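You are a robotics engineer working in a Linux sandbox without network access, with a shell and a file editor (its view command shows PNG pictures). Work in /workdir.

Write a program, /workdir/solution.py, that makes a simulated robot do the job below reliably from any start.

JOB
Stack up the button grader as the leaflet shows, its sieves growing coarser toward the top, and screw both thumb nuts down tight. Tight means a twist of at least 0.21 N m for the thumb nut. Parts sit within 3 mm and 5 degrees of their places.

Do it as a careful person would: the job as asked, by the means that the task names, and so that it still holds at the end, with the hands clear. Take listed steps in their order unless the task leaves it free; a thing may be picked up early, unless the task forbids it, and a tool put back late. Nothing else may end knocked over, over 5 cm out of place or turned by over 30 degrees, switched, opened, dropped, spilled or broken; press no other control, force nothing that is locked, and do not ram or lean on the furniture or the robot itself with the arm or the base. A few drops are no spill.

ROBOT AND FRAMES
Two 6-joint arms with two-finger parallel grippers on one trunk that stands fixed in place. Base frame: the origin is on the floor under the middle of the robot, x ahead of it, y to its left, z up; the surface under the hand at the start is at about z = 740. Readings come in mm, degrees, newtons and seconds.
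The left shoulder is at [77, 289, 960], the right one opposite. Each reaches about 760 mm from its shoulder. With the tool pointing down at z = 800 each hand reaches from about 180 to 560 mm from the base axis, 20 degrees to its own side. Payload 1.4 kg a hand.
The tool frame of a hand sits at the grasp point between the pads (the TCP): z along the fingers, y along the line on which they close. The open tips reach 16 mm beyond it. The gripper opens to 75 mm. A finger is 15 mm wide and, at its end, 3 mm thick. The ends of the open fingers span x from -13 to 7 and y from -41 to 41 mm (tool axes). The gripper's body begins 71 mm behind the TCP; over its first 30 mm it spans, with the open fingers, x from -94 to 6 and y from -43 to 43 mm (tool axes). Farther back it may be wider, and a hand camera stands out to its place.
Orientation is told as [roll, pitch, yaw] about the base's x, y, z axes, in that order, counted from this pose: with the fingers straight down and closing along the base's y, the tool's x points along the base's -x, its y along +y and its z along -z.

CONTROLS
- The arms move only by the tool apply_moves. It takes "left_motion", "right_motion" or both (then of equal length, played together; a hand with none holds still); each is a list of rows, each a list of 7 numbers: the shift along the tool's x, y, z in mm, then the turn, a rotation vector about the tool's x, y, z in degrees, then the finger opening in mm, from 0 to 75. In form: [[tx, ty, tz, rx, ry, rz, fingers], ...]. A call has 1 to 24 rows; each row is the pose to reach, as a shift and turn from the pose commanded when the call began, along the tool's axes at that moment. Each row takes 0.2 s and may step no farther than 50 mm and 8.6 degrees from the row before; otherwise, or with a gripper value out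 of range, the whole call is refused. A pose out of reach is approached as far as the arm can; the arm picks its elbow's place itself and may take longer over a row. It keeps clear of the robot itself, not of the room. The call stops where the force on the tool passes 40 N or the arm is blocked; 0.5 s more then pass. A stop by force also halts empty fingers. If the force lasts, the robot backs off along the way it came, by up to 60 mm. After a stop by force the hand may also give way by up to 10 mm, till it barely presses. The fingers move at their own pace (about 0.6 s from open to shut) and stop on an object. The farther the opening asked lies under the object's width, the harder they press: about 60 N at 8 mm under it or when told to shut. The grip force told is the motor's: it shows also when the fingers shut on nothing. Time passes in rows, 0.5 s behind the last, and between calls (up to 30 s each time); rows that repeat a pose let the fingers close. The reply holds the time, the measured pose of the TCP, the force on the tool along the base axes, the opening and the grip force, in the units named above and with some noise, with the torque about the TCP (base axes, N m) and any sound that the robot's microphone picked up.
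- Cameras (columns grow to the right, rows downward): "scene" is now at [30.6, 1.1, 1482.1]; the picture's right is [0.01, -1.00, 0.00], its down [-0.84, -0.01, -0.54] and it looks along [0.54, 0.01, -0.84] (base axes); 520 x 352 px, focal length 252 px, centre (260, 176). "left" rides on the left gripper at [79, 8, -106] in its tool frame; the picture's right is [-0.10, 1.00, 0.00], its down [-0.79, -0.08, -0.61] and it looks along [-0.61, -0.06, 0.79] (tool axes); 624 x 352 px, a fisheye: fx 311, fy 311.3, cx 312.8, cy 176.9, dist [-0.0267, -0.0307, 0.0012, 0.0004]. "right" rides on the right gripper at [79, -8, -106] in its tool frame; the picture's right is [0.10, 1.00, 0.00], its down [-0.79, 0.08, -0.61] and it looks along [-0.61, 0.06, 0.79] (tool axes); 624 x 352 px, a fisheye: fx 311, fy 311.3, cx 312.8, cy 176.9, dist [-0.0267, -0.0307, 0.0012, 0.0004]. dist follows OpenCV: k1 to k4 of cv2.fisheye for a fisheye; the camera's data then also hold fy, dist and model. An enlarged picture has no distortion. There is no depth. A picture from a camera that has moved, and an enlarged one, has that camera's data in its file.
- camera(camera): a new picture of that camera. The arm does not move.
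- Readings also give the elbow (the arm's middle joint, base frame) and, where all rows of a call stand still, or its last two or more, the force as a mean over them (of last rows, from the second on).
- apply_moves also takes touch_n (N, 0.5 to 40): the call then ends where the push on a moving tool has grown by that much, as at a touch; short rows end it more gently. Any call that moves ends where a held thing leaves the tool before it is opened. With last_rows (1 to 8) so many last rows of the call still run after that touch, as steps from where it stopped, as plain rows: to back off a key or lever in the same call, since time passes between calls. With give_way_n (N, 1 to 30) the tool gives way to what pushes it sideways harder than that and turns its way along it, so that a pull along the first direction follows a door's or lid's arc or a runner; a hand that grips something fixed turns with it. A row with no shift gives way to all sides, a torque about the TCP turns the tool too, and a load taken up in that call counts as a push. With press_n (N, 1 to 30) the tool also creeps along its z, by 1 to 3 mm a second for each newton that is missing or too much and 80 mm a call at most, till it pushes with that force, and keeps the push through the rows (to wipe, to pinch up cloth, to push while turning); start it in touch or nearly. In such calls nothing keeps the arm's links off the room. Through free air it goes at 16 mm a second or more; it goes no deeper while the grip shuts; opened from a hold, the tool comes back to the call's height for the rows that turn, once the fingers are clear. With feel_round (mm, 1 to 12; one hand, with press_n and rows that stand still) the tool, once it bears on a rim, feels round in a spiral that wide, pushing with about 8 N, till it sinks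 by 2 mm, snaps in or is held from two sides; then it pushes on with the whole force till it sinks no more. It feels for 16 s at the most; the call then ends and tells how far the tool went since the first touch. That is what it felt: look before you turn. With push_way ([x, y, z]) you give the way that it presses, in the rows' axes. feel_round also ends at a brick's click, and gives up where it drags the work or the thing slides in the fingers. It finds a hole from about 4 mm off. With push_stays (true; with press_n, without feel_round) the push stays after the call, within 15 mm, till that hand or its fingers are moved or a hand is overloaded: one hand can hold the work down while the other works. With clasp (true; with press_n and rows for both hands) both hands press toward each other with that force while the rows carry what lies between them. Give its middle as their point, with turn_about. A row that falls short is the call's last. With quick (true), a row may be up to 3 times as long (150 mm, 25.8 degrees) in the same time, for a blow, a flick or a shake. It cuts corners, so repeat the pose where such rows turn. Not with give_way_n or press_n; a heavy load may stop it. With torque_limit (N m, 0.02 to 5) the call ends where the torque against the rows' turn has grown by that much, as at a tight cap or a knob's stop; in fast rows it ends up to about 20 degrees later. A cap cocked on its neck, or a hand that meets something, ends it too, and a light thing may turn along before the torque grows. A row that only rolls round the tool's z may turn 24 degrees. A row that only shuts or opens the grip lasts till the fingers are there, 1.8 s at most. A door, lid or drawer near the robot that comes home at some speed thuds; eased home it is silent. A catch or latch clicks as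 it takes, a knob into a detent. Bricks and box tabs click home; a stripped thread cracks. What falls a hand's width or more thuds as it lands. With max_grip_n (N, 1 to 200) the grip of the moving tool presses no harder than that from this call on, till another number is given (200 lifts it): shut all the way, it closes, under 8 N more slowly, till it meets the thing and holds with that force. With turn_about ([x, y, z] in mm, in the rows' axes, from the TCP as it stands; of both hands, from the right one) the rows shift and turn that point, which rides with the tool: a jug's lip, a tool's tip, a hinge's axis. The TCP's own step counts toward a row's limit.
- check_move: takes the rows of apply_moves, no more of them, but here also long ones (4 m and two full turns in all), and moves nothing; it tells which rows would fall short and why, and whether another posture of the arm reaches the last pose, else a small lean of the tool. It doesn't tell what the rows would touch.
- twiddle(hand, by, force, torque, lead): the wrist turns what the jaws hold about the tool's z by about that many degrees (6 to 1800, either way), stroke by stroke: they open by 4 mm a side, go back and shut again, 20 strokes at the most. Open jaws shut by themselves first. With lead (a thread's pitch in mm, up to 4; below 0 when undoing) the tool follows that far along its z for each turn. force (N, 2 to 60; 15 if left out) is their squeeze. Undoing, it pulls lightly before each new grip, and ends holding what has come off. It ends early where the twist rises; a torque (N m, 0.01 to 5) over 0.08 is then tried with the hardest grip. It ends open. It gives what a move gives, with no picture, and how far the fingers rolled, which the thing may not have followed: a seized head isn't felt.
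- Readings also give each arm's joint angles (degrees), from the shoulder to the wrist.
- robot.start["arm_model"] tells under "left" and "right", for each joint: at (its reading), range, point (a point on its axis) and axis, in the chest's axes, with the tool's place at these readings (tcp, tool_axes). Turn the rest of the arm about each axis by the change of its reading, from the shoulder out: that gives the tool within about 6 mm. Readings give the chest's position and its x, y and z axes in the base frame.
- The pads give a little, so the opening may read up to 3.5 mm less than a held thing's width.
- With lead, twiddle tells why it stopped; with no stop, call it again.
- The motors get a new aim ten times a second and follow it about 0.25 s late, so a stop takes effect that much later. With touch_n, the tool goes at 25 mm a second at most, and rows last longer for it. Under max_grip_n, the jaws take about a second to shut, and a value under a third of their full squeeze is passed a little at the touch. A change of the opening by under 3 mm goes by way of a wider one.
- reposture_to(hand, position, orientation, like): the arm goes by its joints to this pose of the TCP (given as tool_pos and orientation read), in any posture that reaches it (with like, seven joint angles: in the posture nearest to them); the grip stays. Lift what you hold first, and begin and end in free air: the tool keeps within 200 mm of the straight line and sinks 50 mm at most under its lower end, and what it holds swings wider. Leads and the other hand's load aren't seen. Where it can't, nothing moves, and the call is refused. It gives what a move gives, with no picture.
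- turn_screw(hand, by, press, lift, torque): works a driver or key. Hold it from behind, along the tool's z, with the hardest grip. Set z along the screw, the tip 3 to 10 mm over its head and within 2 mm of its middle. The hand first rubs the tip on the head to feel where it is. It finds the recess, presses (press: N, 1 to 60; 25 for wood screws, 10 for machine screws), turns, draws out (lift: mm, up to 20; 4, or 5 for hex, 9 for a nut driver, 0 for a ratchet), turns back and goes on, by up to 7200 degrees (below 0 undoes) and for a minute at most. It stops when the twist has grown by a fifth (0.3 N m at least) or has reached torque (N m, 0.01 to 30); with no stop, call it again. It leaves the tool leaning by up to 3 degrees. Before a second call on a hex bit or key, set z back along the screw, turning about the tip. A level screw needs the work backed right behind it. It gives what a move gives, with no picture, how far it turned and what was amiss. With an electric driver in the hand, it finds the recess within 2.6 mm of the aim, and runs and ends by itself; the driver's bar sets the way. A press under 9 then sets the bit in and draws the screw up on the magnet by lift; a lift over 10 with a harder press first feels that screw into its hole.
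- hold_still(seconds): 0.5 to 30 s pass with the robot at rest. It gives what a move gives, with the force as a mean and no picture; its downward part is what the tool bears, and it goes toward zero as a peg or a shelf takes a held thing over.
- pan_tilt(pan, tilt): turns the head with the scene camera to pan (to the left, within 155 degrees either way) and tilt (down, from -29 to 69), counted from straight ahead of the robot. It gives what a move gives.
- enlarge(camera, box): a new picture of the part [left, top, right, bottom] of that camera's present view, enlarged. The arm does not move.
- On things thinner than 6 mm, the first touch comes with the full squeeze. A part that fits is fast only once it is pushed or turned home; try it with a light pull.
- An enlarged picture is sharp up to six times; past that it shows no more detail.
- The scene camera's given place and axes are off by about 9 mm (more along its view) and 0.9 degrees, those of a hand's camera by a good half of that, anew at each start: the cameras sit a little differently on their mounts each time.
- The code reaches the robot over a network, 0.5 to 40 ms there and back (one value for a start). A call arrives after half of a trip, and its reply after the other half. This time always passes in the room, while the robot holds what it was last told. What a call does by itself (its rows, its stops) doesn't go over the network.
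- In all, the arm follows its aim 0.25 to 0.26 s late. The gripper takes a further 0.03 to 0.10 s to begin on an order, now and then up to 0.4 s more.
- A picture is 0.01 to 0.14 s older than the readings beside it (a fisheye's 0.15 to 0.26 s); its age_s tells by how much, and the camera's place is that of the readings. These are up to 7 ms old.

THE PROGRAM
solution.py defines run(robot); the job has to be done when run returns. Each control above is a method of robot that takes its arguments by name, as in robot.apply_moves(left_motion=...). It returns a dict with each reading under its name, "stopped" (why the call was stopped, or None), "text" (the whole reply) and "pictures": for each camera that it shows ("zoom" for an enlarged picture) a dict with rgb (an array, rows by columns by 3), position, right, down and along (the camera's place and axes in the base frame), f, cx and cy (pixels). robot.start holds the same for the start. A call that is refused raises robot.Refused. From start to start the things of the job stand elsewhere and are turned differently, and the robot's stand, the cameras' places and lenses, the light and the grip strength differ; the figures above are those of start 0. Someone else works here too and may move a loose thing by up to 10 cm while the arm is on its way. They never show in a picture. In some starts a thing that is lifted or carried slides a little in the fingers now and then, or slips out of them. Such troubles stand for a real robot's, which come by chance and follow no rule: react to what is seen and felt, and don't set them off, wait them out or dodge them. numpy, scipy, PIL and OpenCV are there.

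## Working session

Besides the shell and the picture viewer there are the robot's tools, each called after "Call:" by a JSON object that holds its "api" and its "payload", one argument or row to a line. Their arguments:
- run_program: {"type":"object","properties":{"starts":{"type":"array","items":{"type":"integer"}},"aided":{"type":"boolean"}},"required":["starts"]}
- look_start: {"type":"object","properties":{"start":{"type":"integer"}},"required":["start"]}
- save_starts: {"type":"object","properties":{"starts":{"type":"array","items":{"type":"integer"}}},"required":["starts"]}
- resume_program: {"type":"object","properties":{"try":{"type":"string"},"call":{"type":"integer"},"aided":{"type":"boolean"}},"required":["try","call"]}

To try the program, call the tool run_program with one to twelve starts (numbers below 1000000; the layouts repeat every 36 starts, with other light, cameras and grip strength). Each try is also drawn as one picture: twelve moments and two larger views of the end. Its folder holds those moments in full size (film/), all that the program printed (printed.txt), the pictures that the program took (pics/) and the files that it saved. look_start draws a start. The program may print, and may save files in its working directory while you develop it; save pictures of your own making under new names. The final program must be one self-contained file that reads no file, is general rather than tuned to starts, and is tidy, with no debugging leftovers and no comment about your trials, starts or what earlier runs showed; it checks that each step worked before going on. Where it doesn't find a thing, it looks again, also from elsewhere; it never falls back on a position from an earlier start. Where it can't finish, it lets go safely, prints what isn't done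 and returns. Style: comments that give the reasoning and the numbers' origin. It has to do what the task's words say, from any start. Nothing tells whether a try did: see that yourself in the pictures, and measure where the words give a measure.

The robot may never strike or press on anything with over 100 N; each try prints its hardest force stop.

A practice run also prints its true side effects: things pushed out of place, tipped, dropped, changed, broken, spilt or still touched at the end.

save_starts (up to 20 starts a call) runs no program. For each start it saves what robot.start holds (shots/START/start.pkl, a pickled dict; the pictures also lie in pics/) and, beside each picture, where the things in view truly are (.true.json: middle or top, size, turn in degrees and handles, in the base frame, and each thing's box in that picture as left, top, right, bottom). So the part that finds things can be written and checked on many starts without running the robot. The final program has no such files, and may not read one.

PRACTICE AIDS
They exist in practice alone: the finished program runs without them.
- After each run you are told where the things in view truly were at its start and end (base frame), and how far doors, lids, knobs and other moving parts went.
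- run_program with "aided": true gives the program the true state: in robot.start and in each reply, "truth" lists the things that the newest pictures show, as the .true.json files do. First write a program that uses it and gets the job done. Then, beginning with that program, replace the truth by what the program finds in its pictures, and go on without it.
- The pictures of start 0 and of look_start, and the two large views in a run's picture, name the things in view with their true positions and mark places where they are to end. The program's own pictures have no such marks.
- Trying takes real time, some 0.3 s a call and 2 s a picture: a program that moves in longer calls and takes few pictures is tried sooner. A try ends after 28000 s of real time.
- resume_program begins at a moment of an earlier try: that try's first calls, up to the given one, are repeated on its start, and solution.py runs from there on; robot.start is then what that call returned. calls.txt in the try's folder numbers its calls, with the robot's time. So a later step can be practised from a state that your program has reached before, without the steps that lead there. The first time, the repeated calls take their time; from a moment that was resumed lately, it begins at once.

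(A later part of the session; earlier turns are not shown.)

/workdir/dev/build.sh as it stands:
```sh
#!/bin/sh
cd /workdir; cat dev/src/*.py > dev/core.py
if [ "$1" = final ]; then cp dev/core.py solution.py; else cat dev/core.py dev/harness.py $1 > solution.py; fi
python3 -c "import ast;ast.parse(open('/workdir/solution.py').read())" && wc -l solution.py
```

```bash
cd /workdir; cat dev/harness.py dev/resume.sh dev/lays4.py dev/fits.py
```

```text
# ============================== development harness (never part of the final program)
import os, pickle, time, traceback, sys
np.set_printoptions(precision=2, suppress=True, linewidth=200)
class H: pass
H.n = 0; H.log = []; H.truth = None; H.pic = 0; H.out = None; H.t = 0; H.job = None; H.dir = '.'
def NOTE(*a):
    if H.out is None: H.out = open(H.dir + '/notes.txt', 'w')
    print(f'[{H.n} {H.t:.0f}s]', *[round(float(x), 2) if isinstance(x, (float, np.floating)) else x for x in a], file=H.out, flush=True)
TN = {'base': 'grader base', 'lid': 'grader lid'}
def TRUTH(job, only=None):
    if not H.truth: return
    out = []
    for p in job.parts:
        if not p.known or (only and p not in only): continue
        c = carry(p.pose(), [[0, 0, p.shape.height / 2]])[0]
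        ts = [t for t in H.truth if t['name'] == TN.get(p.name, p.name)]
        if not ts: continue
        t = min(ts, key=lambda t: length(np.array(t['centre']) - c)); d = c - t['centre']
        out.append(f"{p.name[:4]}({d[0]:.1f},{d[1]:.1f},{d[2]:.1f}" + (f" t{t['tilt']}" if t.get('tilt') else '') + ')')
    NOTE('  err', ' '.join(out))
def NUTS():
    if not H.truth: return ''
    return ' '.join(f"{t['name'][:3]}({t['centre'][0]:.0f},{t['centre'][1]:.0f},{t['centre'][2]:.0f} y{t['yaw']:.0f} t{t['tilt']})" for t in H.truth if t['name'] in ('thumb nut', 'collar', 'grader base') and t['centre'][2] > 800)
class Spy:
    def __init__(s, robot): s.r = robot; s.start = robot.start; s.Refused = robot.Refused
    def __getattr__(s, name):
        if name.startswith('__') or name == 'r': raise AttributeError(name)
        def f(**k):
            try: r = getattr(s.r, name)(**k)
            except s.r.Refused as e:
                NOTE('REFUSED', name, e); H.log.append((name, k, str(e))); raise
            H.n += 1; H.t = r.get('t', H.t)
            if r.get('truth'): H.truth = r['truth']
            if 'pictures' in r and r['pictures']:
                H.rgb = list(r['pictures'].values())[0]['rgb']; H.pic += 1
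            for ln in r.get('text', '').split('\n'):
                if name not in ('enlarge', 'camera') and not ln.startswith(('t:', 'left_', 'right_', 'chest', 'head pan', 'left joints', 'right joints')) and ln.strip(): NOTE('  TEXT', ln[:300])
            H.log.append((name, k, r)); return r
        return f
import io, base64, zlib
RESUME = None
def _consts():
    c = {'BASE': BASE, 'LID': LID, 'BAR': BAR, 'COLLAR': COLLAR, 'NUT': NUT}
    c.update({f'T{k}': e[1] for k, e in enumerate(STACK[:5])}); return c
def CHECKPOINT(job):
    ids = {id(v): k for k, v in _consts().items()}
    for a in job.arms:
        if hasattr(a, 'reply'): a.reply = {k: v for k, v in a.reply.items() if k != 'pictures'}
    seen = {}
    def enc(o):
        if isinstance(o, Spy): return ('@', 'robot')
        if id(o) in ids: return ('@', ids[id(o)])
        if isinstance(o, (list, tuple)): return ('L' if isinstance(o, list) else 'T', [enc(x) for x in o]) if o is not job.parts else ('P', 0)
        if globals().get(type(o).__name__) is type(o) and hasattr(o, '__dict__'):
            if id(o) in seen: return ('R', id(o))
            seen[id(o)] = 1
            return ('O', id(o), type(o).__name__, {k: enc(v) for k, v in o.__dict__.items()})
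        return ('V', o)
    data = enc(job), [id(p) for p in job.parts], H.n, H.pic
    open(f'{H.dir}/ck_{H.n}.bin', 'wb').write(zlib.compress(pickle.dumps(data))); NOTE('CHECKPOINT', H.n)
def JOB(robot):
    if not RESUME: return Job(robot)
    data, pids, H.n0, H.pic = pickle.loads(zlib.decompress(base64.b64decode(RESUME)))
    objs, parts, c = {}, [], dict(_consts(), robot=robot)
    def dec(e):
        k = e[0]
        if k == '@': return c[e[1]]
        if k == 'P': return parts
        if k in 'LT': return (list if k == 'L' else tuple)(dec(x) for x in e[1])
        if k == 'R': return objs[e[1]]
        if k == 'O':
            o = objs[e[1]] = object.__new__(globals()[e[2]])
            for n, v in e[3].items(): o.__dict__[n] = dec(v)
            return o
        return e[1]
    job = dec(data); parts += [objs[i] for i in pids]; H.n = H.n0
    return job
_absorb = Eyes.absorb
def absorb(self, sight, things):
    sc = _absorb(self, sight, things)
    sight.count = getattr(sight, 'count', 0) + 1
    NOTE(f'  fit p{H.pic}.{sight.count} {sight.camera.name} f={sight.focal:.0f}', ' '.join(f"{getattr(t, 'name', 'hand')[:4]}={v:.2f}" for t, v in sc.items()))
    im = np.clip(sight.image, 0, 255).astype(np.uint8)[..., ::-1].copy()
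    for l in self.outlines(sight, things):
        if not len(l.pixels): continue
        l.search(l.fine)
        for u, b, t, o in zip(l.pixels, l.border, l.trust, l.offsets):
            cv2.circle(im, (int(u[0] * 16), int(u[1] * 16)), 20, ((0, 255, 0) if b else (255, 255, 0)) if t > 0 and abs(o) < .7 * l.fine else (0, 0, 255), -1, cv2.LINE_AA, 4)
    os.makedirs(H.dir + '/fit', exist_ok=True); cv2.imwrite(f'{H.dir}/fit/{H.pic}.{sight.count}.jpg', im)
    return sc
Eyes.absorb = absorb
_run = run
def run(robot):
    t0 = time.process_time()
    try: _run(Spy(robot))
    except Exception: NOTE(traceback.format_exc()); print(traceback.format_exc()[-600:])
    finally:
        NOTE('cpu', time.process_time() - t0, 'pictures', H.pic)
        if H.dir == '.': pickle.dump((robot.start, H.log), open('log.pkl', 'wb'))
#!/bin/sh
# usage: resume.sh runs/X/ck_N.bin [extra]
cd /workdir; dev/build.sh $2; echo "RESUME = '$(base64 -w0 $1)'" >> solution.py
import sys; from lays import *
def row(n):
    t=time.time();j=job(n);j.room=S.Room(j.parts,j.arms);j.room.floor[:]=(S.GRID[...,0]>235)&(S.GRID[...,0]<760)&(abs(S.GRID[...,1])<400);j.planner=S.Planner(j.room);out=[]
    S.NOTE=lambda *a: out.append(' '.join(str(round(float(x),2) if isinstance(x,(float,np.floating)) else x) for x in a)) if a[0] not in('rehearsed','  drag') or (a[0]=='rehearsed' and a[2]>3) else 0
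    j.locate=lambda *a:0
    for p in j.parts:
        if not p.known: p.put(None,S.pose([300,-350,740]),S.sliding(1,1));p.known=True
    def pick(part,grip): out.append(f'pick {grip.cost:.1f} {grip.arm.name} {S.tilt_of(grip.hold@S.pose(axes=S.DOWN)):.0f} {grip[3:]}');j.cur=part
    def set_down(arm,place): j.cur.value=place
    def drag(rod,step):
        g=j.planner.rod_grip(rod,step);j.base.value=S.dragged(j.base.pose(),rod,step);out.append(f'DRAG {rod} {step[0]} {g.cost:.1f} {g.arm and g.arm.name} {g[3]} -> {j.base.pose()[:2,3]} {S.yaw_of(j.base.pose())%180:.0f} hard {j.planner.hardship(j.base.pose()):.2f}')
    j.pick,j.set_down,j.drag=pick,set_down,drag
    try: j.prepare()
    except S.Trouble as e: out.append('TROUBLE '+str(e))
    return f'{n} ({time.time()-t:.0f}s): '+'; '.join(out).replace('np.float64','')
if __name__=='__main__':
    import multiprocessing as mp
    with mp.Pool(2) as P:
        for o in P.imap(row,[int(a) for a in sys.argv[1:]] or range(20)): print(o)
import sys,cv2
from mont import mont
d=sys.argv[1];ids=sys.argv[2].split(',');cols=int(sys.argv[3]);size=int(sys.argv[4]) if len(sys.argv)>4 else None
mont([cv2.imread(f"{d}/fit/{i if '.' in i else i+'.1'}.jpg") for i in ids],cols,'/workdir/pics/a.png',size,ids)
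```

```bash
cd /workdir; dev/build.sh
```

```text
1951 solution.py
```

Call:
{"api": "run_program", "payload": {
  "starts": [1,2,7],
  "aided": true
}}

```text
start 1: the program ran to its end; ended at 1740 s after 1137 calls; force stops 0; side effects: none; picture: runs/023_start1/film.png
truly, at the start (base frame, mm): grader base middle [532.0, -98.0, 828.0], turned 140.0 degrees; catch pan middle [346.0, -291.0, 755.0], turned -175.0 degrees; pink sieve middle [635.0, 102.0, 755.0], turned -90.0 degrees; teal sieve middle [477.0, -308.0, 755.0], turned -90.0 degrees; orange sieve middle [316.0, 118.0, 755.0], turned -157.0 degrees; purple sieve middle [633.0, -293.0, 755.0], turned -50.0 degrees; grader lid middle [469.0, 133.0, 757.0], turned -65.0 degrees; clamp bar middle [386.0, -82.0, 746.0], turned -96.0 degrees; collar middle [470.0, 28.0, 745.0], turned 91.0 degrees; collar middle [253.0, -186.0, 745.0], turned 146.0 degrees; thumb nut middle [320.0, -50.0, 750.0], turned -73.0 degrees; thumb nut middle [316.0, -116.0, 750.0], turned -121.0 degrees; teal box left front ear middle [354.0, -421.0, 741.0], turned to -0.0 degrees (shut 90.0, open 0.0); teal box left side middle [443.0, -421.0, 741.0], turned to 0.0 degrees (shut 90.0, open 0.0); teal box left back ear middle [529.0, -421.0, 741.0], turned to 0.0 degrees (shut 90.0, open 0.0); blue t-shirt middle [399.0, 360.0, 762.0], its own corners (two of the hem, then the upper outer ends) [[373.0, 376.0, 741.0], [416.0, 328.0, 776.0], [413.0, 280.0, 773.0], [363.0, 461.0, 746.0]], the middle of its top edge [502.0, 298.0, 744.0], 25% lying open
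truly, at the end (base frame, mm): grader base middle [532.0, -98.0, 828.0], turned 140.0 degrees; catch pan middle [533.0, -98.0, 770.0], turned 152.0 degrees; pink sieve middle [533.0, -97.0, 794.0], turned 171.0 degrees; teal sieve middle [534.0, -96.0, 818.0], turned -92.0 degrees; orange sieve middle [533.0, -97.0, 842.0], turned 152.0 degrees; purple sieve middle [533.0, -97.0, 866.0], turned -29.0 degrees; grader lid middle [533.0, -98.0, 892.0], turned -81.0 degrees; clamp bar middle [531.0, -98.0, 891.0], turned -40.0 degrees; collar middle [480.0, -55.0, 902.0], turned 102.0 degrees; collar middle [583.0, -141.0, 902.0], turned 64.0 degrees; thumb nut middle [481.0, -55.0, 917.0], turned 54.0 degrees; thumb nut middle [584.0, -141.0, 918.0], turned 25.0 degrees; teal box inner wall middle [305.0, -550.0, 741.0], turned to -0.0 degrees (shut 90.0, open 0.0); teal box wall top middle [331.0, -550.0, 741.0], turned to -0.0 degrees (shut 90.0, open 0.0); teal box left front ear middle [354.0, -421.0, 741.0], turned to -0.0 degrees (shut 90.0, open 0.0); teal box front wall middle [356.0, -550.0, 741.0], turned to -0.0 degrees (shut 90.0, open 0.0)
truly, parts that move: teal box left front ear turns from 90 (shut) to 0 (open) degrees: -0 at the start, -0 to -0 on the way, -0 at the end; teal box left side turns from 90 (shut) to 0 (open) degrees: 0 at the start, 0 to 0 on the way, 0 at the end; teal box left back ear turns from 90 (shut) to 0 (open) degrees: 0 at the start, 0 to 0 on the way, 0 at the end; teal box inner wall turns from 90 (shut) to 0 (open) degrees: -0 at the start, -0 to -0 on the way, -0 at the end; teal box wall top turns from 90 (shut) to 0 (open) degrees: -0 at the start, -0 to -0 on the way, -0 at the end; teal box front wall turns from 90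 (shut) to 0 (open) degrees: -0 at the start, -0 to -0 on the way, -0 at the end; teal box left lid wing turns from 90 (shut) to 0 (open) degrees: 0 at the start, 0 to 0 on the way, 0 at the end; teal box lid turns from 90 (shut) to 0 (open) degrees: -0 at the start, -0 to -0 on the way, -0 at the end
Mishap: the base is not where it was seen.
Mishap: the pink sieve does not go into its seat.
Mishap: the left arm stopped: stopped in row 9 (left hand): the held thing left the tool; the commanded pose is now the measured one.
Mishap: the thumb nut does not go into its seat.
Mishap: the thumb nut does not go into its seat.
Mishap: the thumb nut does not go into its seat.

start 2: the program ran to its end; ended at 1578 s after 954 calls; force stops 0; side effects: none; picture: runs/023_start2/film.png
truly, at the start (base frame, mm): grader base middle [510.0, 24.0, 828.0], turned -104.0 degrees; catch pan middle [333.0, -157.0, 755.0], turned 72.0 degrees; pink sieve middle [621.0, 213.0, 755.0], turned -98.0 degrees; teal sieve middle [471.0, -174.0, 755.0], turned -92.0 degrees; orange sieve middle [329.0, 177.0, 755.0], turned -98.0 degrees; purple sieve middle [625.0, -214.0, 755.0], turned 113.0 degrees; grader lid middle [467.0, 229.0, 757.0], turned -85.0 degrees; clamp bar middle [379.0, 14.0, 746.0], turned -95.0 degrees; collar middle [353.0, 300.0, 745.0], turned -91.0 degrees; collar middle [323.0, -1.0, 745.0], turned -30.0 degrees; thumb nut middle [309.0, 55.0, 750.0], turned -85.0 degrees; thumb nut middle [298.0, -57.0, 750.0], turned -95.0 degrees; teal box left front ear middle [354.0, -321.0, 741.0], turned to -0.0 degrees (shut 90.0, open 0.0); teal box left side middle [443.0, -321.0, 741.0], turned to 0.0 degrees (shut 90.0, open 0.0); teal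 box left back ear middle [529.0, -321.0, 741.0], turned to 0.0 degrees (shut 90.0, open 0.0); teal box inner wall middle [305.0, -450.0, 741.0], turned to -0.0 degrees (shut 90.0, open 0.0)
truly, at the end (base frame, mm): grader base middle [510.0, 24.0, 828.0], turned -104.0 degrees; catch pan middle [510.0, 24.0, 770.0], turned 106.0 degrees; pink sieve middle [511.0, 24.0, 794.0], turned -154.0 degrees; teal sieve middle [511.0, 24.0, 818.0], turned -68.0 degrees; orange sieve middle [511.0, 24.0, 842.0], turned -144.0 degrees; purple sieve middle [511.0, 24.0, 866.0], turned 144.0 degrees; grader lid middle [510.0, 24.0, 892.0], turned -109.0 degrees; clamp bar middle [510.0, 24.0, 891.0], turned -103.0 degrees; collar middle [525.0, 89.0, 902.0], turned 167.0 degrees; collar middle [494.0, -41.0, 902.0], turned -52.0 degrees; thumb nut middle [494.0, -41.0, 917.0], turned 11.0 degrees; thumb nut middle [525.0, 89.0, 918.0], turned 163.0 degrees; teal box inner wall middle [305.0, -450.0, 741.0], turned to -0.0 degrees (shut 90.0, open 0.0); teal box wall top middle [331.0, -450.0, 741.0], turned to -0.0 degrees (shut 90.0, open 0.0); teal box front wall middle [356.0, -450.0, 741.0], turned to -0.0 degrees (shut 90.0, open 0.0); blue t-shirt middle [399.0, 460.0, 762.0], its own corners (two of the hem, then the upper outer ends) [[373.0, 476.0, 741.0], [416.0, 428.0, 776.0], [413.0, 380.0, 773.0], [363.0, 561.0, 746.0]], the middle of its top edge [502.0, 398.0, 744.0], 25% lying open
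truly, parts that move: teal box left front ear turns from 90 (shut) to 0 (open) degrees: -0 at the start, -0 to -0 on the way, -0 at the end; teal box left side turns from 90 (shut) to 0 (open) degrees: 0 at the start, 0 to 0 on the way, 0 at the end; teal box left back ear turns from 90 (shut) to 0 (open) degrees: 0 at the start, 0 to 0 on the way, 0 at the end; teal box inner wall turns from 90 (shut) to 0 (open) degrees: -0 at the start, -0 to -0 on the way, -0 at the end; teal box wall top turns from 90 (shut) to 0 (open) degrees: -0 at the start, -0 to -0 on the way, -0 at the end; teal box front wall turns from 90 (shut) to 0 (open) degrees: -0 at the start, -0 to -0 on the way, -0 at the end; teal box right front ear turns from 90 (shut) to 0 (open) degrees: -0 at the start, -0 to -0 on the way, -0 at the end; teal box left lid wing turns from 90 (shut) to 0 (open) degrees: 0 at the start, 0 to 0 on the way, 0 at the end
Mishap: a pose is out of the right arm's reach.
Mishap: the clamp bar cannot be seated as it is held.
Mishap: a pose is out of the right arm's reach.
Mishap: the clamp bar cannot be seated as it is held.
Mishap: the left arm stopped: out of reach.
Mishap: the left arm stopped: out of reach.
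Mishap: the left arm stopped: out of reach.

start 7: the program ran to its end; ended at 811 s after 516 calls; force stops 0; side effects: none; picture: runs/023_start7/film.png
truly, at the start (base frame, mm): grader base middle [529.0, -51.0, 828.0], turned -24.0 degrees; catch pan middle [335.0, -213.0, 755.0], turned -92.0 degrees; pink sieve middle [607.0, 155.0, 755.0], turned -88.0 degrees; teal sieve middle [464.0, -238.0, 755.0], turned 86.0 degrees; orange sieve middle [348.0, 186.0, 755.0], turned -92.0 degrees; purple sieve middle [615.0, -238.0, 755.0], turned 59.0 degrees; grader lid middle [468.0, 147.0, 757.0], turned -91.0 degrees; clamp bar middle [381.0, -43.0, 746.0], turned -90.0 degrees; collar middle [269.0, 92.0, 745.0], turned -161.0 degrees; collar middle [325.0, -127.0, 745.0], turned 6.0 degrees; thumb nut middle [324.0, 20.0, 750.0], turned -28.0 degrees; thumb nut middle [296.0, -75.0, 750.0], turned 0.0 degrees; teal box left front ear middle [354.0, -371.0, 741.0], turned to -0.0 degrees (shut 90.0, open 0.0); teal box left side middle [443.0, -371.0, 741.0], turned to 0.0 degrees (shut 90.0, open 0.0); teal box left back ear middle [529.0, -371.0, 741.0], turned to 0.0 degrees (shut 90.0, open 0.0); teal box wall top middle [331.0, -500.0, 741.0], turned to -0.0 degrees (shut 90.0, open 0.0)
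truly, at the end (base frame, mm): grader base middle [529.0, -51.0, 828.0], turned -24.0 degrees; catch pan middle [529.0, -51.0, 770.0], turned -126.0 degrees; pink sieve middle [530.0, -50.0, 794.0], turned -128.0 degrees; teal sieve middle [531.0, -50.0, 818.0], turned 83.0 degrees; orange sieve middle [531.0, -51.0, 842.0], turned -135.0 degrees; purple sieve middle [531.0, -50.0, 866.0], turned 75.0 degrees; grader lid middle [531.0, -51.0, 892.0], turned -122.0 degrees; clamp bar middle [529.0, -52.0, 891.0], turned -23.0 degrees; collar middle [591.0, -78.0, 902.0], turned 160.0 degrees; collar middle [468.0, -24.0, 902.0], turned -19.0 degrees; thumb nut middle [467.0, -24.0, 918.0], turned -71.0 degrees; thumb nut middle [296.0, -75.0, 750.0], turned 0.0 degrees; blue t-shirt middle [399.0, 410.0, 762.0], its own corners (two of the hem, then the upper outer ends) [[373.0, 426.0, 741.0], [416.0, 378.0, 776.0], [413.0, 330.0, 773.0], [363.0, 511.0, 746.0]], the middle of its top edge [502.0, 348.0, 744.0], 25% lying open; teal box left front ear middle [354.0, -371.0, 741.0], turned to -0.0 degrees (shut 90.0, open 0.0); teal box left side middle [443.0, -371.0, 741.0], turned to 0.0 degrees (shut 90.0, open 0.0); teal box left back ear middle [529.0, -371.0, 741.0], turned to 0.0 degrees (shut 90.0, open 0.0)
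truly, parts that move: teal box left front ear turns from 90 (shut) to 0 (open) degrees: -0 at the start, -0 to -0 on the way, -0 at the end; teal box left side turns from 90 (shut) to 0 (open) degrees: 0 at the start, 0 to 0 on the way, 0 at the end; teal box left back ear turns from 90 (shut) to 0 (open) degrees: 0 at the start, 0 to 0 on the way, 0 at the end; teal box wall top turns from 90 (shut) to 0 (open) degrees: -0 at the start, -0 to -0 on the way, -0 at the end; teal box inner wall turns from 90 (shut) to 0 (open) degrees: -0 at the start, -0 to -0 on the way, -0 at the end; teal box front wall turns from 90 (shut) to 0 (open) degrees: -0 at the start, -0 to -0 on the way, -0 at the end; teal box left lid wing turns from 90 (shut) to 0 (open) degrees: 0 at the start, 0 to 0 on the way, 0 at the end; teal box lid turns from 90 (shut) to 0 (open) degrees: -0 at the start, -0 to -0 on the way, -0 at the end
Mishap: the teal sieve is not where it was seen.
Mishap: the right arm stopped: out of reach.
Mishap: the right arm stopped: out of reach.
Mishap: the right arm stopped: out of reach.
Mishap: the right arm stopped: out of reach.
Mishap: the right arm stopped: out of reach.
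Mishap: the right arm stopped: out of reach.
Mishap: the right arm stopped: out of reach.
Traceback (most recent call last):
  File "solution.py", line 1947, in run
    try: _run(Spy(robot))
         ~~~~^^^^^^^^^^^^
  File "solution.py", line 1850, in run
    JOB(robot).do()
    ~~~~~~~~~~~~~^^
  File "solution.py", line 1840, in do
    self.persist(self.fit, part)
    ~~~~~~~~~~~~^^^^^^^^^^^^^^^^
  File "solution.py", line 1827, in persist
    raise Trouble('that is too many mishaps')
<run_path>.Trouble: that is too many mishaps
```

```bash
cd /workdir; ls runs | tail -4
```

```text
022_start0
023_start1
023_start2
023_start7
```

```bash
cd /workdir; for s in 1 2 7; do ls -la --time-style=full-iso runs/023_start$s | head -8; tail -1 runs/023_start$s/notes.txt; done; grep -v "  fit p" runs/023_start1/notes.txt | grep -v "joints allow" | grep -v "  turn" | cut -c1-200 | head -230
```

```text
total 260600
drwxr-xr-x  5 agent agent      4096 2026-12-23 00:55:39.327474280 +0000 .
drwxr-xr-x 40 agent agent      4096 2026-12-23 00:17:32.275576989 +0000 ..
-rw-r--r--  1 agent agent     26571 1970-01-01 00:00:00.000000000 +0000 calls.txt
-rw-r--r--  1 agent agent    287149 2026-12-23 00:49:48.411490039 +0000 ck_1026.bin
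-rw-r--r--  1 agent agent    274644 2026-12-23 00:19:55.359570563 +0000 ck_104.bin
-rw-r--r--  1 agent agent    286683 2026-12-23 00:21:32.683566193 +0000 ck_161.bin
-rw-r--r--  1 agent agent    274719 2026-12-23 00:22:50.147562714 +0000 ck_210.bin
[1137 1740s] cpu 135.46 pictures 234
total 204368
drwxr-xr-x  5 agent agent      4096 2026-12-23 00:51:50.347484563 +0000 .
drwxr-xr-x 40 agent agent      4096 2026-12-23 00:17:32.275576989 +0000 ..
-rw-r--r--  1 agent agent     22193 1970-01-01 00:00:00.000000000 +0000 calls.txt
-rw-r--r--  1 agent agent    261096 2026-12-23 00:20:31.751568929 +0000 ck_127.bin
-rw-r--r--  1 agent agent    261220 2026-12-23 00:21:49.435565440 +0000 ck_173.bin
-rw-r--r--  1 agent agent    261242 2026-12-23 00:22:47.463562834 +0000 ck_207.bin
-rw-r--r--  1 agent agent    261576 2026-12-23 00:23:37.591560583 +0000 ck_240.bin
[954 1578s] cpu 134.5 pictures 178
total 134396
drwxr-xr-x  5 agent agent      4096 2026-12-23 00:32:33.887536499 +0000 .
drwxr-xr-x 40 agent agent      4096 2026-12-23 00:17:32.275576989 +0000 ..
-rw-r--r--  1 agent agent     11618 1970-01-01 00:00:00.000000000 +0000 calls.txt
-rw-r--r--  1 agent agent    270207 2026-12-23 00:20:15.171569674 +0000 ck_119.bin
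-rw-r--r--  1 agent agent    282124 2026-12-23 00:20:27.395569125 +0000 ck_127.bin
-rw-r--r--  1 agent agent    270520 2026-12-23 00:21:27.951566405 +0000 ck_170.bin
-rw-r--r--  1 agent agent    270588 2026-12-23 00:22:08.595564580 +0000 ck_199.bin
[516 812s] cpu 72.74 pictures 122
[22 4s] survey: missing []
[22 4s]   err base(8.6,20.5,-0.5) catc(10.7,17.7,0.5) pink(5.6,21.9,0.5) teal(11.6,20.2,0.5) oran(5.9,17.4,0.5) purp(11.4,22.3,0.5) lid(5.4,19.8,0.5) clam(8.4,18.5,0.0) coll(6.4,19.9,-0.0) coll(9.9,16
[35 36s]   err base(8.4,20.4,-0.5) catc(10.8,17.3,0.5) pink(5.1,21.9,0.5) teal(11.7,20.0,0.5) oran(5.4,16.8,0.5) purp(11.5,22.3,0.5) lid(4.9,19.5,0.5) clam(8.2,18.2,-0.0) coll(6.1,19.6,-0.0) coll(9.9,
[51 73s]   err base(8.5,20.1,-0.5) catc(11.3,16.6,0.5) pink(5.0,21.8,0.5) teal(12.3,19.5,0.5) oran(5.2,16.2,0.5) purp(12.1,22.1,0.5) lid(4.7,19.2,0.5) clam(8.4,17.6,-0.0) coll(6.1,19.2,-0.0) coll(10.2
[51 73s] CHECKPOINT 51
[51 73s] hardship 1.73
[51 73s] rehearsed catch pan 1.02
[51 73s] rehearsed pink sieve 2.34
[51 73s] rehearsed teal sieve 0.61
[51 73s] rehearsed orange sieve 0.54
[51 73s] rehearsed purple sieve 0.65
[51 73s] rehearsed lid 0.77
[51 73s] rehearsed clamp bar 1.83
[51 73s] rehearsed collar 0.74
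[51 73s] rehearsed collar 0.59
[51 73s] rehearsed thumb nut 0.44
[51 73s] rehearsed thumb nut 0.46
[51 73s] CHECKPOINT 51
[51 73s] PICK catch pan 1.02 right 28 (np.float64(8.0), 60, 0)
[60 95s]     landed [ 0.16  0.16  0.9  -0.08 -0.04  0.03]
[61 96s] gripped catch pan 3.5 35.0 [ 0.96 -0.    2.09  0.02 -0.32  0.33]
[61 96s]   err catc(10.4,16.5,-0.5)
[64 100s] in hand True [-2.47 -0.1  -1.22 -0.31 -0.17  0.17]
[64 100s]   err catc(12.0,16.1,0.1 t1)
[64 100s] place heading -24.0 0.53
[71 114s] seen ['base', 'catc', 'teal', 'purp'] [ 1.57  1.54 30.14  0.08 -0.63  0.13]
[71 114s]   err base(8.6,20.0,-0.4) catc(9.0,20.5,-0.3 t1)
[72 116s]     landed [-1.01  0.1  -2.03  0.02  0.28 -0.  ]
[74 118s]     landed [ 0.06 -0.03 -0.99 -0.04  0.32 -0.04]
[76 120s] seen ['base', 'catc', 'teal', 'purp'] [ 0.06 -0.12 13.84 -0.01 -0.31  0.01]
[76 120s]   err base(8.6,20.0,-0.4) catc(8.6,19.9,-0.6)
[77 122s] down [ 1.33  0.34  4.46  0.2  -0.47  0.13] [-1.3, 0.7, 2.3]
[78 125s] stirred [ 0.62  0.37  0.84 -0.1  -0.05  0.14] [4.2, 1.2, -2.2]
[80 126s] down seen [ 0.67  0.29  0.63  0.04 -0.22  0.19]
[80 126s]   err base(8.6,20.0,-0.4) catc(8.2,20.3,0.2)
[84 130s] released catch pan True [ 0.37  0.81 -0.13 -0.02  0.04  0.  ]
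[84 130s]   err base(8.6,20.0,-0.4) catc(8.4,20.4,-0.5)
[85 133s] CHECKPOINT 85
[85 133s] PICK pink sieve 2.34 left 50 (np.float64(0.0), 60, 0)
[97 160s]     landed [ 0.06  0.08 -0.72 -0.18 -0.13 -0.07]
[98 161s] gripped pink sieve 3.9 34.2 [-0.98 -0.15 -0.9  -0.14  0.17 -0.02]
[98 161s]   err pink(5.2,21.7,-0.5 t1)
[101 164s] in hand True [ 2.08 -0.17  1.55 -1.02 -2.95  1.21]
[101 164s]   err pink(5.6,21.7,-1.2 t1)
[101 164s] place heading -32.0 1.61
[104 169s] TROUBLE the base is not where it was seen
[104 169s] CHECKPOINT 104
[115 182s] survey: missing []
[115 182s]   err base(8.6,19.8,-0.5) catc(7.6,19.8,-0.5) pink(-2.4,14.0,-1.6 t51) teal(12.2,19.4,0.5) oran(5.1,16.2,0.5) purp(12.1,22.0,0.5) lid(4.6,19.1,0.5) clam(8.3,17.5,-0.0) coll(6.0,19.2,-0.0) c
[115 182s] place heading -32.0 1.57
[122 198s] seen ['base', 'catc', 'pink', 'purp'] [-1.23 -1.65 28.58 -0.78 -0.54 -0.09]
[122 198s]   err catc(7.8,20.2,-0.5) pink(4.3,22.4,-0.9 t1)
[123 201s]     landed [ 0.28  0.53 -0.53 -0.02  0.29 -0.03]
[125 202s] seen ['base', 'pink', 'purp'] [-0.01  0.33 13.7  -0.02  0.04  0.12]
[125 202s]   err catc(7.8,20.2,-0.5) pink(4.6,23.1,-0.8 t1)
[126 204s] down [ 3.25 -2.85  6.72 -0.59 -0.88  0.  ] [-0.1, 0.2, 1.8]
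[127 208s] stirred [ 5.22 -4.74  7.26 -0.94 -1.47 -0.01] [1.0, -0.5, -1.5]
[129 209s] down seen [ 5.32 -4.24  6.82 -0.7  -1.63  0.03]
[129 209s]   err catc(7.8,20.2,-0.5) pink(4.5,22.7,-0.7 t1)
[132 212s] seen ['base', 'catc', 'pink', 'purp'] [ 0.07 -1.48 29.74 -0.55 -0.68  0.06]
[132 212s]   err catc(7.8,20.2,-0.5) pink(3.5,23.4,-0.7 t1)
[133 214s]     landed [-0.35  0.48 -0.59 -0.18  0.19  0.18]
[135 215s] seen ['base', 'pink', 'purp'] [ 1.37 -0.46 14.58 -0.08  0.08 -0.14]
[135 215s]   err catc(7.8,20.2,-0.5) pink(4.0,22.2,-0.9 t1)
[136 218s] down [ 4.22 -2.23  6.84 -0.72 -0.83  0.11] [-0.3, 1.8, 1.6]
[137 221s] stirred [ 6.33 -5.12  7.93 -1.22 -1.57  0.14] [4.2, -4.3, -0.3]
[139 222s] down seen [ 5.54 -5.06  6.92 -0.92 -1.56  0.09]
[139 222s]   err catc(7.8,20.2,-0.5) pink(3.7,22.9,-0.6 t1)
[142 225s] seen ['base', 'catc', 'pink', 'purp'] [ 0.32 -1.58 27.04 -0.63 -0.6   0.02]
[142 225s]   err catc(7.9,20.2,-0.5) pink(3.8,23.3,-0.4 t1)
[143 227s]     landed [-0.75 -0.24 -1.94 -0.13  0.2   0.14]
[145 228s] seen ['base', 'pink', 'purp', 'catc'] [ 1.46 -0.   15.82 -0.18  0.   -0.16]
[145 228s]   err catc(12.1,16.7,-4.4) pink(4.1,22.7,-0.7 t1)
[146 231s] down [ 2.93 -2.69  6.88 -0.72 -0.88  0.15] [0.0, 0.6, 2.5]
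[147 234s] stirred [ 5.65 -5.13  7.95 -1.14 -1.48 -0.01] [5.3, -6.0, -0.5]
[149 235s] down seen [ 5.87 -3.66  7.29 -0.92 -1.47  0.01]
[149 235s]   err catc(12.2,16.7,-4.5) pink(3.1,23.2,-0.2 t1)
[152 238s] seen ['base', 'catc', 'pink', 'purp'] [-0.64 -0.15 26.   -0.48 -0.18 -0.17]
[152 238s]   err catc(12.2,16.7,-4.3) pink(2.9,23.5,-0.5 t1)
[153 241s]     landed [ 0.75 -1.42  1.55 -0.4  -0.14 -0.19]
[155 244s]     landed [-0.2   0.63 -0.68 -0.03 -0.1   0.  ]
[157 245s] seen ['base', 'pink', 'purp'] [-0.49 -1.25 13.78 -0.1   0.38 -0.09]
[157 245s]   err catc(12.2,16.6,-4.3) pink(2.2,23.3,-0.7 t1)
[158 247s] down [ 2.73 -3.33  6.28 -0.77 -0.82 -0.12] [-0.7, 1.5, 3.6]
[159 251s] stirred [ 5.35 -5.4   7.78 -1.01 -1.14  0.08] [6.5, -6.1, 0.6]
[161 252s] down seen [ 4.29 -5.55  7.39 -0.97 -1.06  0.03]
[161 252s]   err catc(12.2,17.6,-4.3) pink(2.6,24.2,-0.1 t1)
[161 252s] TROUBLE the pink sieve does not go into its seat
[161 252s] CHECKPOINT 161
[162 256s] relay pink sieve 0.88 1 [ 352. -252.] 0.0
[171 269s] released pink sieve True [ 0.92 -3.39 -0.    0.    0.    0.  ]
[171 269s]   err base(7.6,22.7,-0.5) pink(8.6,21.2,0.5)
[172 270s] PICK pink sieve 0.91 right 28 (np.float64(8.0), 60, 0)
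[184 298s]     landed [-0.12  0.04  0.83 -0.02  0.12 -0.1 ]
[185 300s] gripped pink sieve 3.3 34.5 [ 0.03 -0.08  0.91 -0.02  0.11 -0.12]
[185 300s]   err pink(7.7,21.0,-0.5 t1)
[188 303s] in hand True [-1.94  0.11  0.35 -1.05 -0.23  0.56]
[188 303s]   err pink(8.7,20.3,-0.7 t1)
[188 303s] place heading -16.0 0.37
[195 317s] seen ['base', 'catc', 'pink', 'purp'] [ 2.55  0.53 30.51 -0.4  -0.03 -0.17]
[195 317s]   err catc(7.5,23.7,-0.6) pink(7.9,23.6,-0.9)
[196 319s]     landed [-2.02 -0.87 -2.38 -0.37  0.37 -0.12]
[198 322s]     landed [-1.37 -0.08 -1.8   0.09  0.26 -0.18]
[200 325s]     landed [-1.57  0.16 -2.84 -0.04  0.38  0.19]
[202 326s] seen ['base', 'pink', 'purp'] [ 2.13 -0.21 15.78  0.03 -0.35 -0.18]
[202 326s]   err catc(7.5,23.7,-0.6) pink(7.4,22.7,-0.6)
[203 328s] down [ 1.71  0.84  0.72  0.18 -0.09  0.05] [-2.8, -1.9, 0.5]
[205 329s] down seen [ 0.83  0.25  0.5   0.72 -0.42  0.02]
[205 329s]   err catc(7.5,23.7,-0.6) pink(7.1,23.0,-0.9)
[209 334s] released pink sieve True [ 0.76  1.55 -0.1   0.    0.03 -0.  ]
[209 334s]   err base(7.4,23.0,-0.4) pink(8.0,22.7,-0.5)
[210 337s] CHECKPOINT 210
[210 337s] PICK teal sieve 0.61 right 28 (np.float64(-8.0), 60, 0)
[218 350s]     landed [ 0.15  0.93 -0.13 -0.06 -0.1   0.23]
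[219 352s] gripped teal sieve 3.1 35.3 [ 0.55  0.86  0.74 -0.08 -0.22  0.25]
[219 352s]   err teal(7.9,23.8,-0.6 t1)
[222 355s] in hand True [-2.12  0.18  0.68 -1.04 -0.67  0.55]
[222 355s]   err teal(10.2,23.0,-0.9 t1)
[222 355s] place heading -8.0 0.15
[228 365s] seen ['base', 'pink', 'teal'] [ 1.22  0.67 25.85 -0.59  0.55 -0.39]
[228 365s]   err pink(7.5,22.5,-0.3) teal(7.7,22.9,-0.5 t1)
[229 368s]     landed [-1.15 -1.91 -2.93 -0.28  0.39 -0.08]
[231 371s]     landed [-1.02  0.13 -2.59 -0.09  0.37  0.14]
[233 374s]     landed [-0.81 -0.89 -1.46 -0.05  0.19 -0.03]
[235 375s] seen ['base', 'pink', 'teal'] [ 0.85  1.1  14.55  0.06 -0.15  0.05]
[235 375s]   err pink(7.6,22.5,-0.3) teal(7.2,23.1,0.2)
[236 377s] down [ 0.96  0.77  0.82  0.18 -0.35  0.11] [0.4, 0.1, 2.7]
[238 378s] down seen [ 1.08  0.59  0.6   0.17 -0.34  0.07]
[238 378s]   err pink(7.6,22.5,-0.3) teal(7.4,22.6,0.2)
[242 382s] released teal sieve True [ 0.45  1.11  0.28  0.09  0.   -0.  ]
[242 382s]   err base(7.4,23.1,-0.4) teal(7.4,22.6,-0.1)
[243 385s] CHECKPOINT 243
[243 385s] PICK orange sieve 0.54 right 28 (np.float64(48.0), 60, 0)
[251 398s]     landed [ 0.02  0.19 -0.26 -0.02 -0.16 -0.07]
[252 400s] gripped orange sieve 3.2 35.1 [ 0.89  0.31  1.15 -0.04 -0.18 -0.09]
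[252 400s]   err oran(3.9,19.3,-0.5 t1)
[255 403s] in hand True [-2.71  0.14 -0.75 -0.99 -0.07  0.53]
[255 403s]   err oran(4.2,20.7,-0.8 t1)
[255 403s] place heading 0.0 0.06
[261 412s] seen ['base', 'pink', 'teal', 'oran'] [ 1.03  0.02 27.97  0.14 -0.17 -0.17]
[261 412s]   err teal(7.3,22.6,-0.3) oran(7.4,23.1,-0.4)
[262 415s]     landed [-1.06 -0.82 -1.58 -0.16  0.29  0.1 ]
[264 418s]     landed [-0.92 -0.72 -0.97 -0.06  0.22 -0.02]
[266 419s] seen ['base', 'pink', 'teal', 'oran'] [ 0.21  0.44 12.79  0.12 -0.05  0.06]
[266 419s]   err teal(7.3,22.6,-0.2) oran(7.6,22.5,0.4)
[267 422s] down [ 1.42 -1.15  0.46 -0.06 -0.12 -0.14] [0.1, 1.4, 1.5]
[269 423s] down seen [ 1.18 -0.93  0.44 -0.01 -0.12 -0.12]
[269 423s]   err teal(7.8,22.9,0.5) oran(7.5,23.2,0.1)
[273 427s] released orange sieve True [1.45 0.19 0.25 0.08 0.03 0.  ]
[273 427s]   err base(7.4,23.1,-0.4) oran(7.6,23.3,-0.1)
[274 430s] CHECKPOINT 274
[274 430s] PICK purple sieve 0.66 right 28 (np.float64(-24.0), 60, 0)
[282 441s]     landed [-0.48  0.37 -1.57  0.05  0.14  0.2 ]
[283 443s] gripped purple sieve 3.1 34.6 [-0.21  0.65  0.04  0.05  0.06  0.18]
[283 443s]   err purp(8.0,25.6,-0.6 t1)
[286 446s] in hand True [-1.53  0.06  0.49 -1.1  -0.36  0.59]
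[286 446s]   err purp(11.4,24.1,-0.3 t1)
[286 446s] place heading 0.0 0.06
[292 455s] seen ['base', 'pink', 'teal', 'oran', 'purp'] [ 2.37  0.24 29.49 -0.78  0.26 -0.01]
[292 455s]   err oran(7.4,23.5,-0.3) purp(6.8,22.6,0.1 t1)
[293 458s]     landed [-1.37 -0.55 -0.84 -0.09  0.01  0.12]
[295 461s]     landed [-1.53 -0.1  -0.2   0.07  0.3  -0.02]
[297 462s] seen ['base', 'pink', 'teal', 'oran', 'purp'] [ 1.5   0.08 12.94 -0.17 -0.24  0.11]
[297 462s]   err oran(7.5,23.4,-0.3) purp(6.8,23.3,-0.4)
[298 464s] down [ 1.42  0.15  0.83  0.12 -0.43 -0.08] [1.5, 0.3, 1.9]
[300 465s] down seen [ 1.52 -0.16  0.87  0.26 -0.47 -0.08]
[300 465s]   err oran(7.7,23.1,0.2) purp(6.8,22.9,0.5)
[304 470s] released purple sieve True [ 1.24  0.96  0.35  0.17 -0.02 -0.  ]
[304 470s]   err base(7.4,23.1,-0.4) purp(6.9,23.1,-0.0)
[305 473s] CHECKPOINT 305
[305 473s] PICK lid 0.79 right 35 (np.float64(48.0), 60, 0)
[313 484s]     landed [-0.13  0.58 -2.43 -0.1   0.38 -0.02]
[314 486s] gripped lid 14.7 38.0 [ 0.2   1.27  1.67  0.25  0.05 -0.01]
[314 486s]   err lid(4.5,22.5,-0.5)
[317 489s] in hand True [-2.25  0.07 -0.52 -0.16 -0.28  0.11]
[317 489s]   err lid(3.9,23.3,0.3)
[317 489s] place heading 32.0 0.05
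[323 497s] seen ['pink', 'teal', 'oran', 'purp', 'lid', 'coll'] [ 1.57  0.57 27.29  0.37 -0.88  0.18]
[323 497s]   err purp(6.6,23.1,-0.3) lid(6.7,22.7,-0.1 t2)
[324 499s]     landed [-0.94 -0.6  -0.65  0.16 -0.08  0.06]
[326 500s] seen ['base', 'pink', 'teal', 'oran', 'purp', 'lid', 'coll'] [ 1.17  0.52 13.63  0.51 -0.24 -0.01]
[326 500s]   err purp(6.7,23.0,-0.3) lid(6.5,22.6,0.3 t3)
[327 503s] down [ 2.49  1.25  2.94  0.15 -0.42  0.16] [0.5, 0.0, 1.6]
[328 506s] stirred [ 2.77  1.36  2.85  0.34 -0.81  0.04] [7.4, 2.5, 0.9]
[330 507s] down seen [ 2.77  0.78  2.74 -1.66  0.66 -0.03]
[330 507s]   err purp(6.5,22.3,-0.7) lid(6.3,22.5,0.4 t3)
[333 511s] seen ['base', 'pink', 'teal', 'purp', 'lid', 'coll'] [ 1.7   0.2  27.54 -0.6  -0.06 -0.11]
[333 511s]   err purp(6.6,22.4,-0.6) lid(7.0,22.6,0.2 t1)
[334 513s]     landed [-1.15 -0.36  1.05 -0.02  0.    0.21]
[336 516s]     landed [-0.56 -1.29 -1.69 -0.19  0.33 -0.24]
[338 519s]     landed [-1.63 -0.42 -0.59 -0.06  0.26 -0.06]
[340 520s] seen ['base', 'pink', 'teal', 'purp', 'lid', 'coll'] [ 2.   -1.38 12.56  0.07 -0.22 -0.1 ]
[340 520s]   err purp(6.6,22.4,-0.6) lid(7.3,22.8,0.2)
[341 523s] down [ 3.64  0.66  0.8  -0.02 -0.61 -0.06] [3.0, 0.8, 2.6]
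[343 524s] down seen [ 3.77  0.92  0.9   0.05 -0.73 -0.07]
[343 524s]   err purp(7.2,23.0,-0.8) lid(6.9,22.2,0.6)
[347 529s] released lid True [ 1.73  1.68  0.92  0.68 -0.09 -0.  ]
[347 529s]   err base(7.3,23.2,-0.3) lid(5.6,21.4,0.6)
[348 531s] CHECKPOINT 348
[348 531s] PICK clamp bar 1.8 left 41 (np.float64(-95.0942218323633), np.float64(200.06605029275613), 0)
[360 560s]     landed [ 0.59 -0.06 -0.69 -0.02 -0.15 -0.05]
[361 561s] gripped clamp bar 31.7 44.7 [ 0.76 -0.18 -0.06 -0.13 -0.17 -0.06]
[361 561s]   err clam(7.0,21.3,-0.1)
[362 564s]   TEXT stopped in row 9 (left hand): the held thing left the tool; the commanded pose is now the measured one
[363 564s] TROUBLE the left arm stopped: stopped in row 9 (left hand): the held thing left the tool; the commanded pose is now the measured one
[363 564s] CHECKPOINT 363
[374 576s] survey: missing []
[374 576s]   err base(7.3,23.2,-0.3) catc(7.3,22.9,-0.5) pink(7.4,22.7,-0.2) teal(6.7,22.2,0.4) oran(5.7,22.3,-0.2) purp(7.1,21.9,-0.7) lid(3.3,21.3,-0.3) clam(6.5,21.5,0.0) coll(5.3,22.5,-0.0) coll(8
[374 576s] PICK clamp bar 1.82 left 41 (np.float64(-95.05818028074384), 60, 0)
[383 595s]     landed [-0.74  1.54 -2.07  0.29  0.31  0.14]
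[385 598s]     landed [ 0.04  0.32 -0.16 -0.07 -0.13 -0.06]
[386 599s] gripped clamp bar 31.7 45.3 [ 0.85 -0.21  0.69 -0.13 -0.19 -0.04]
[386 599s]   err clam(7.5,21.6,-0.0)
[389 602s] in hand True [-0.78  0.11 -0.17 -0.18 -0.23  0.1 ]
[389 602s]   err clam(6.8,21.1,-0.0)
[389 602s] place heading -39.22 0.54
[396 613s] seen ['purp', 'lid', 'clam'] [ 1.37 -2.21 50.24 -0.36 -0.36 -0.28]
[396 613s]   err lid(6.1,22.7,0.2) clam(6.6,23.1,-0.1)
[397 615s]     landed [-0.33  0.36 -0.73  0.07 -0.04  0.13]
[399 616s] seen ['oran', 'purp', 'lid', 'clam'] [ 0.04 -0.05 37.58 -0.03 -0.01 -0.12]
[399 616s]   err lid(6.0,22.6,0.4) clam(5.3,23.3,0.2)
[400 620s] down [ 5.38 -4.28 28.96 -1.99 -2.37 -0.13] [5.9, -4.0, 4.5]
[401 623s] stirred [12.96 -9.72 30.77 -3.41 -4.31 -0.02] [5.9, -5.3, 3.6]
[403 624s] down seen [ 12.1  -11.74  34.87   0.62  -5.85  -2.06]
[403 624s]   err lid(6.1,22.5,0.1) clam(4.8,20.5,3.5)
[406 628s] seen ['oran', 'purp', 'lid', 'clam'] [ 2.22 -0.85 51.15 -0.6  -0.91 -0.39]
[406 628s]   err lid(6.1,22.5,0.1) clam(5.4,20.5,3.8 t6)
[407 630s]     landed [-2.79  1.76 -3.74  0.44  0.56  0.03]
[409 632s]     landed [-1.44  0.69 -3.03  0.4   0.45  0.06]
[411 635s]     landed [-0.8   0.34 -3.51  0.1   0.05  0.02]
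```

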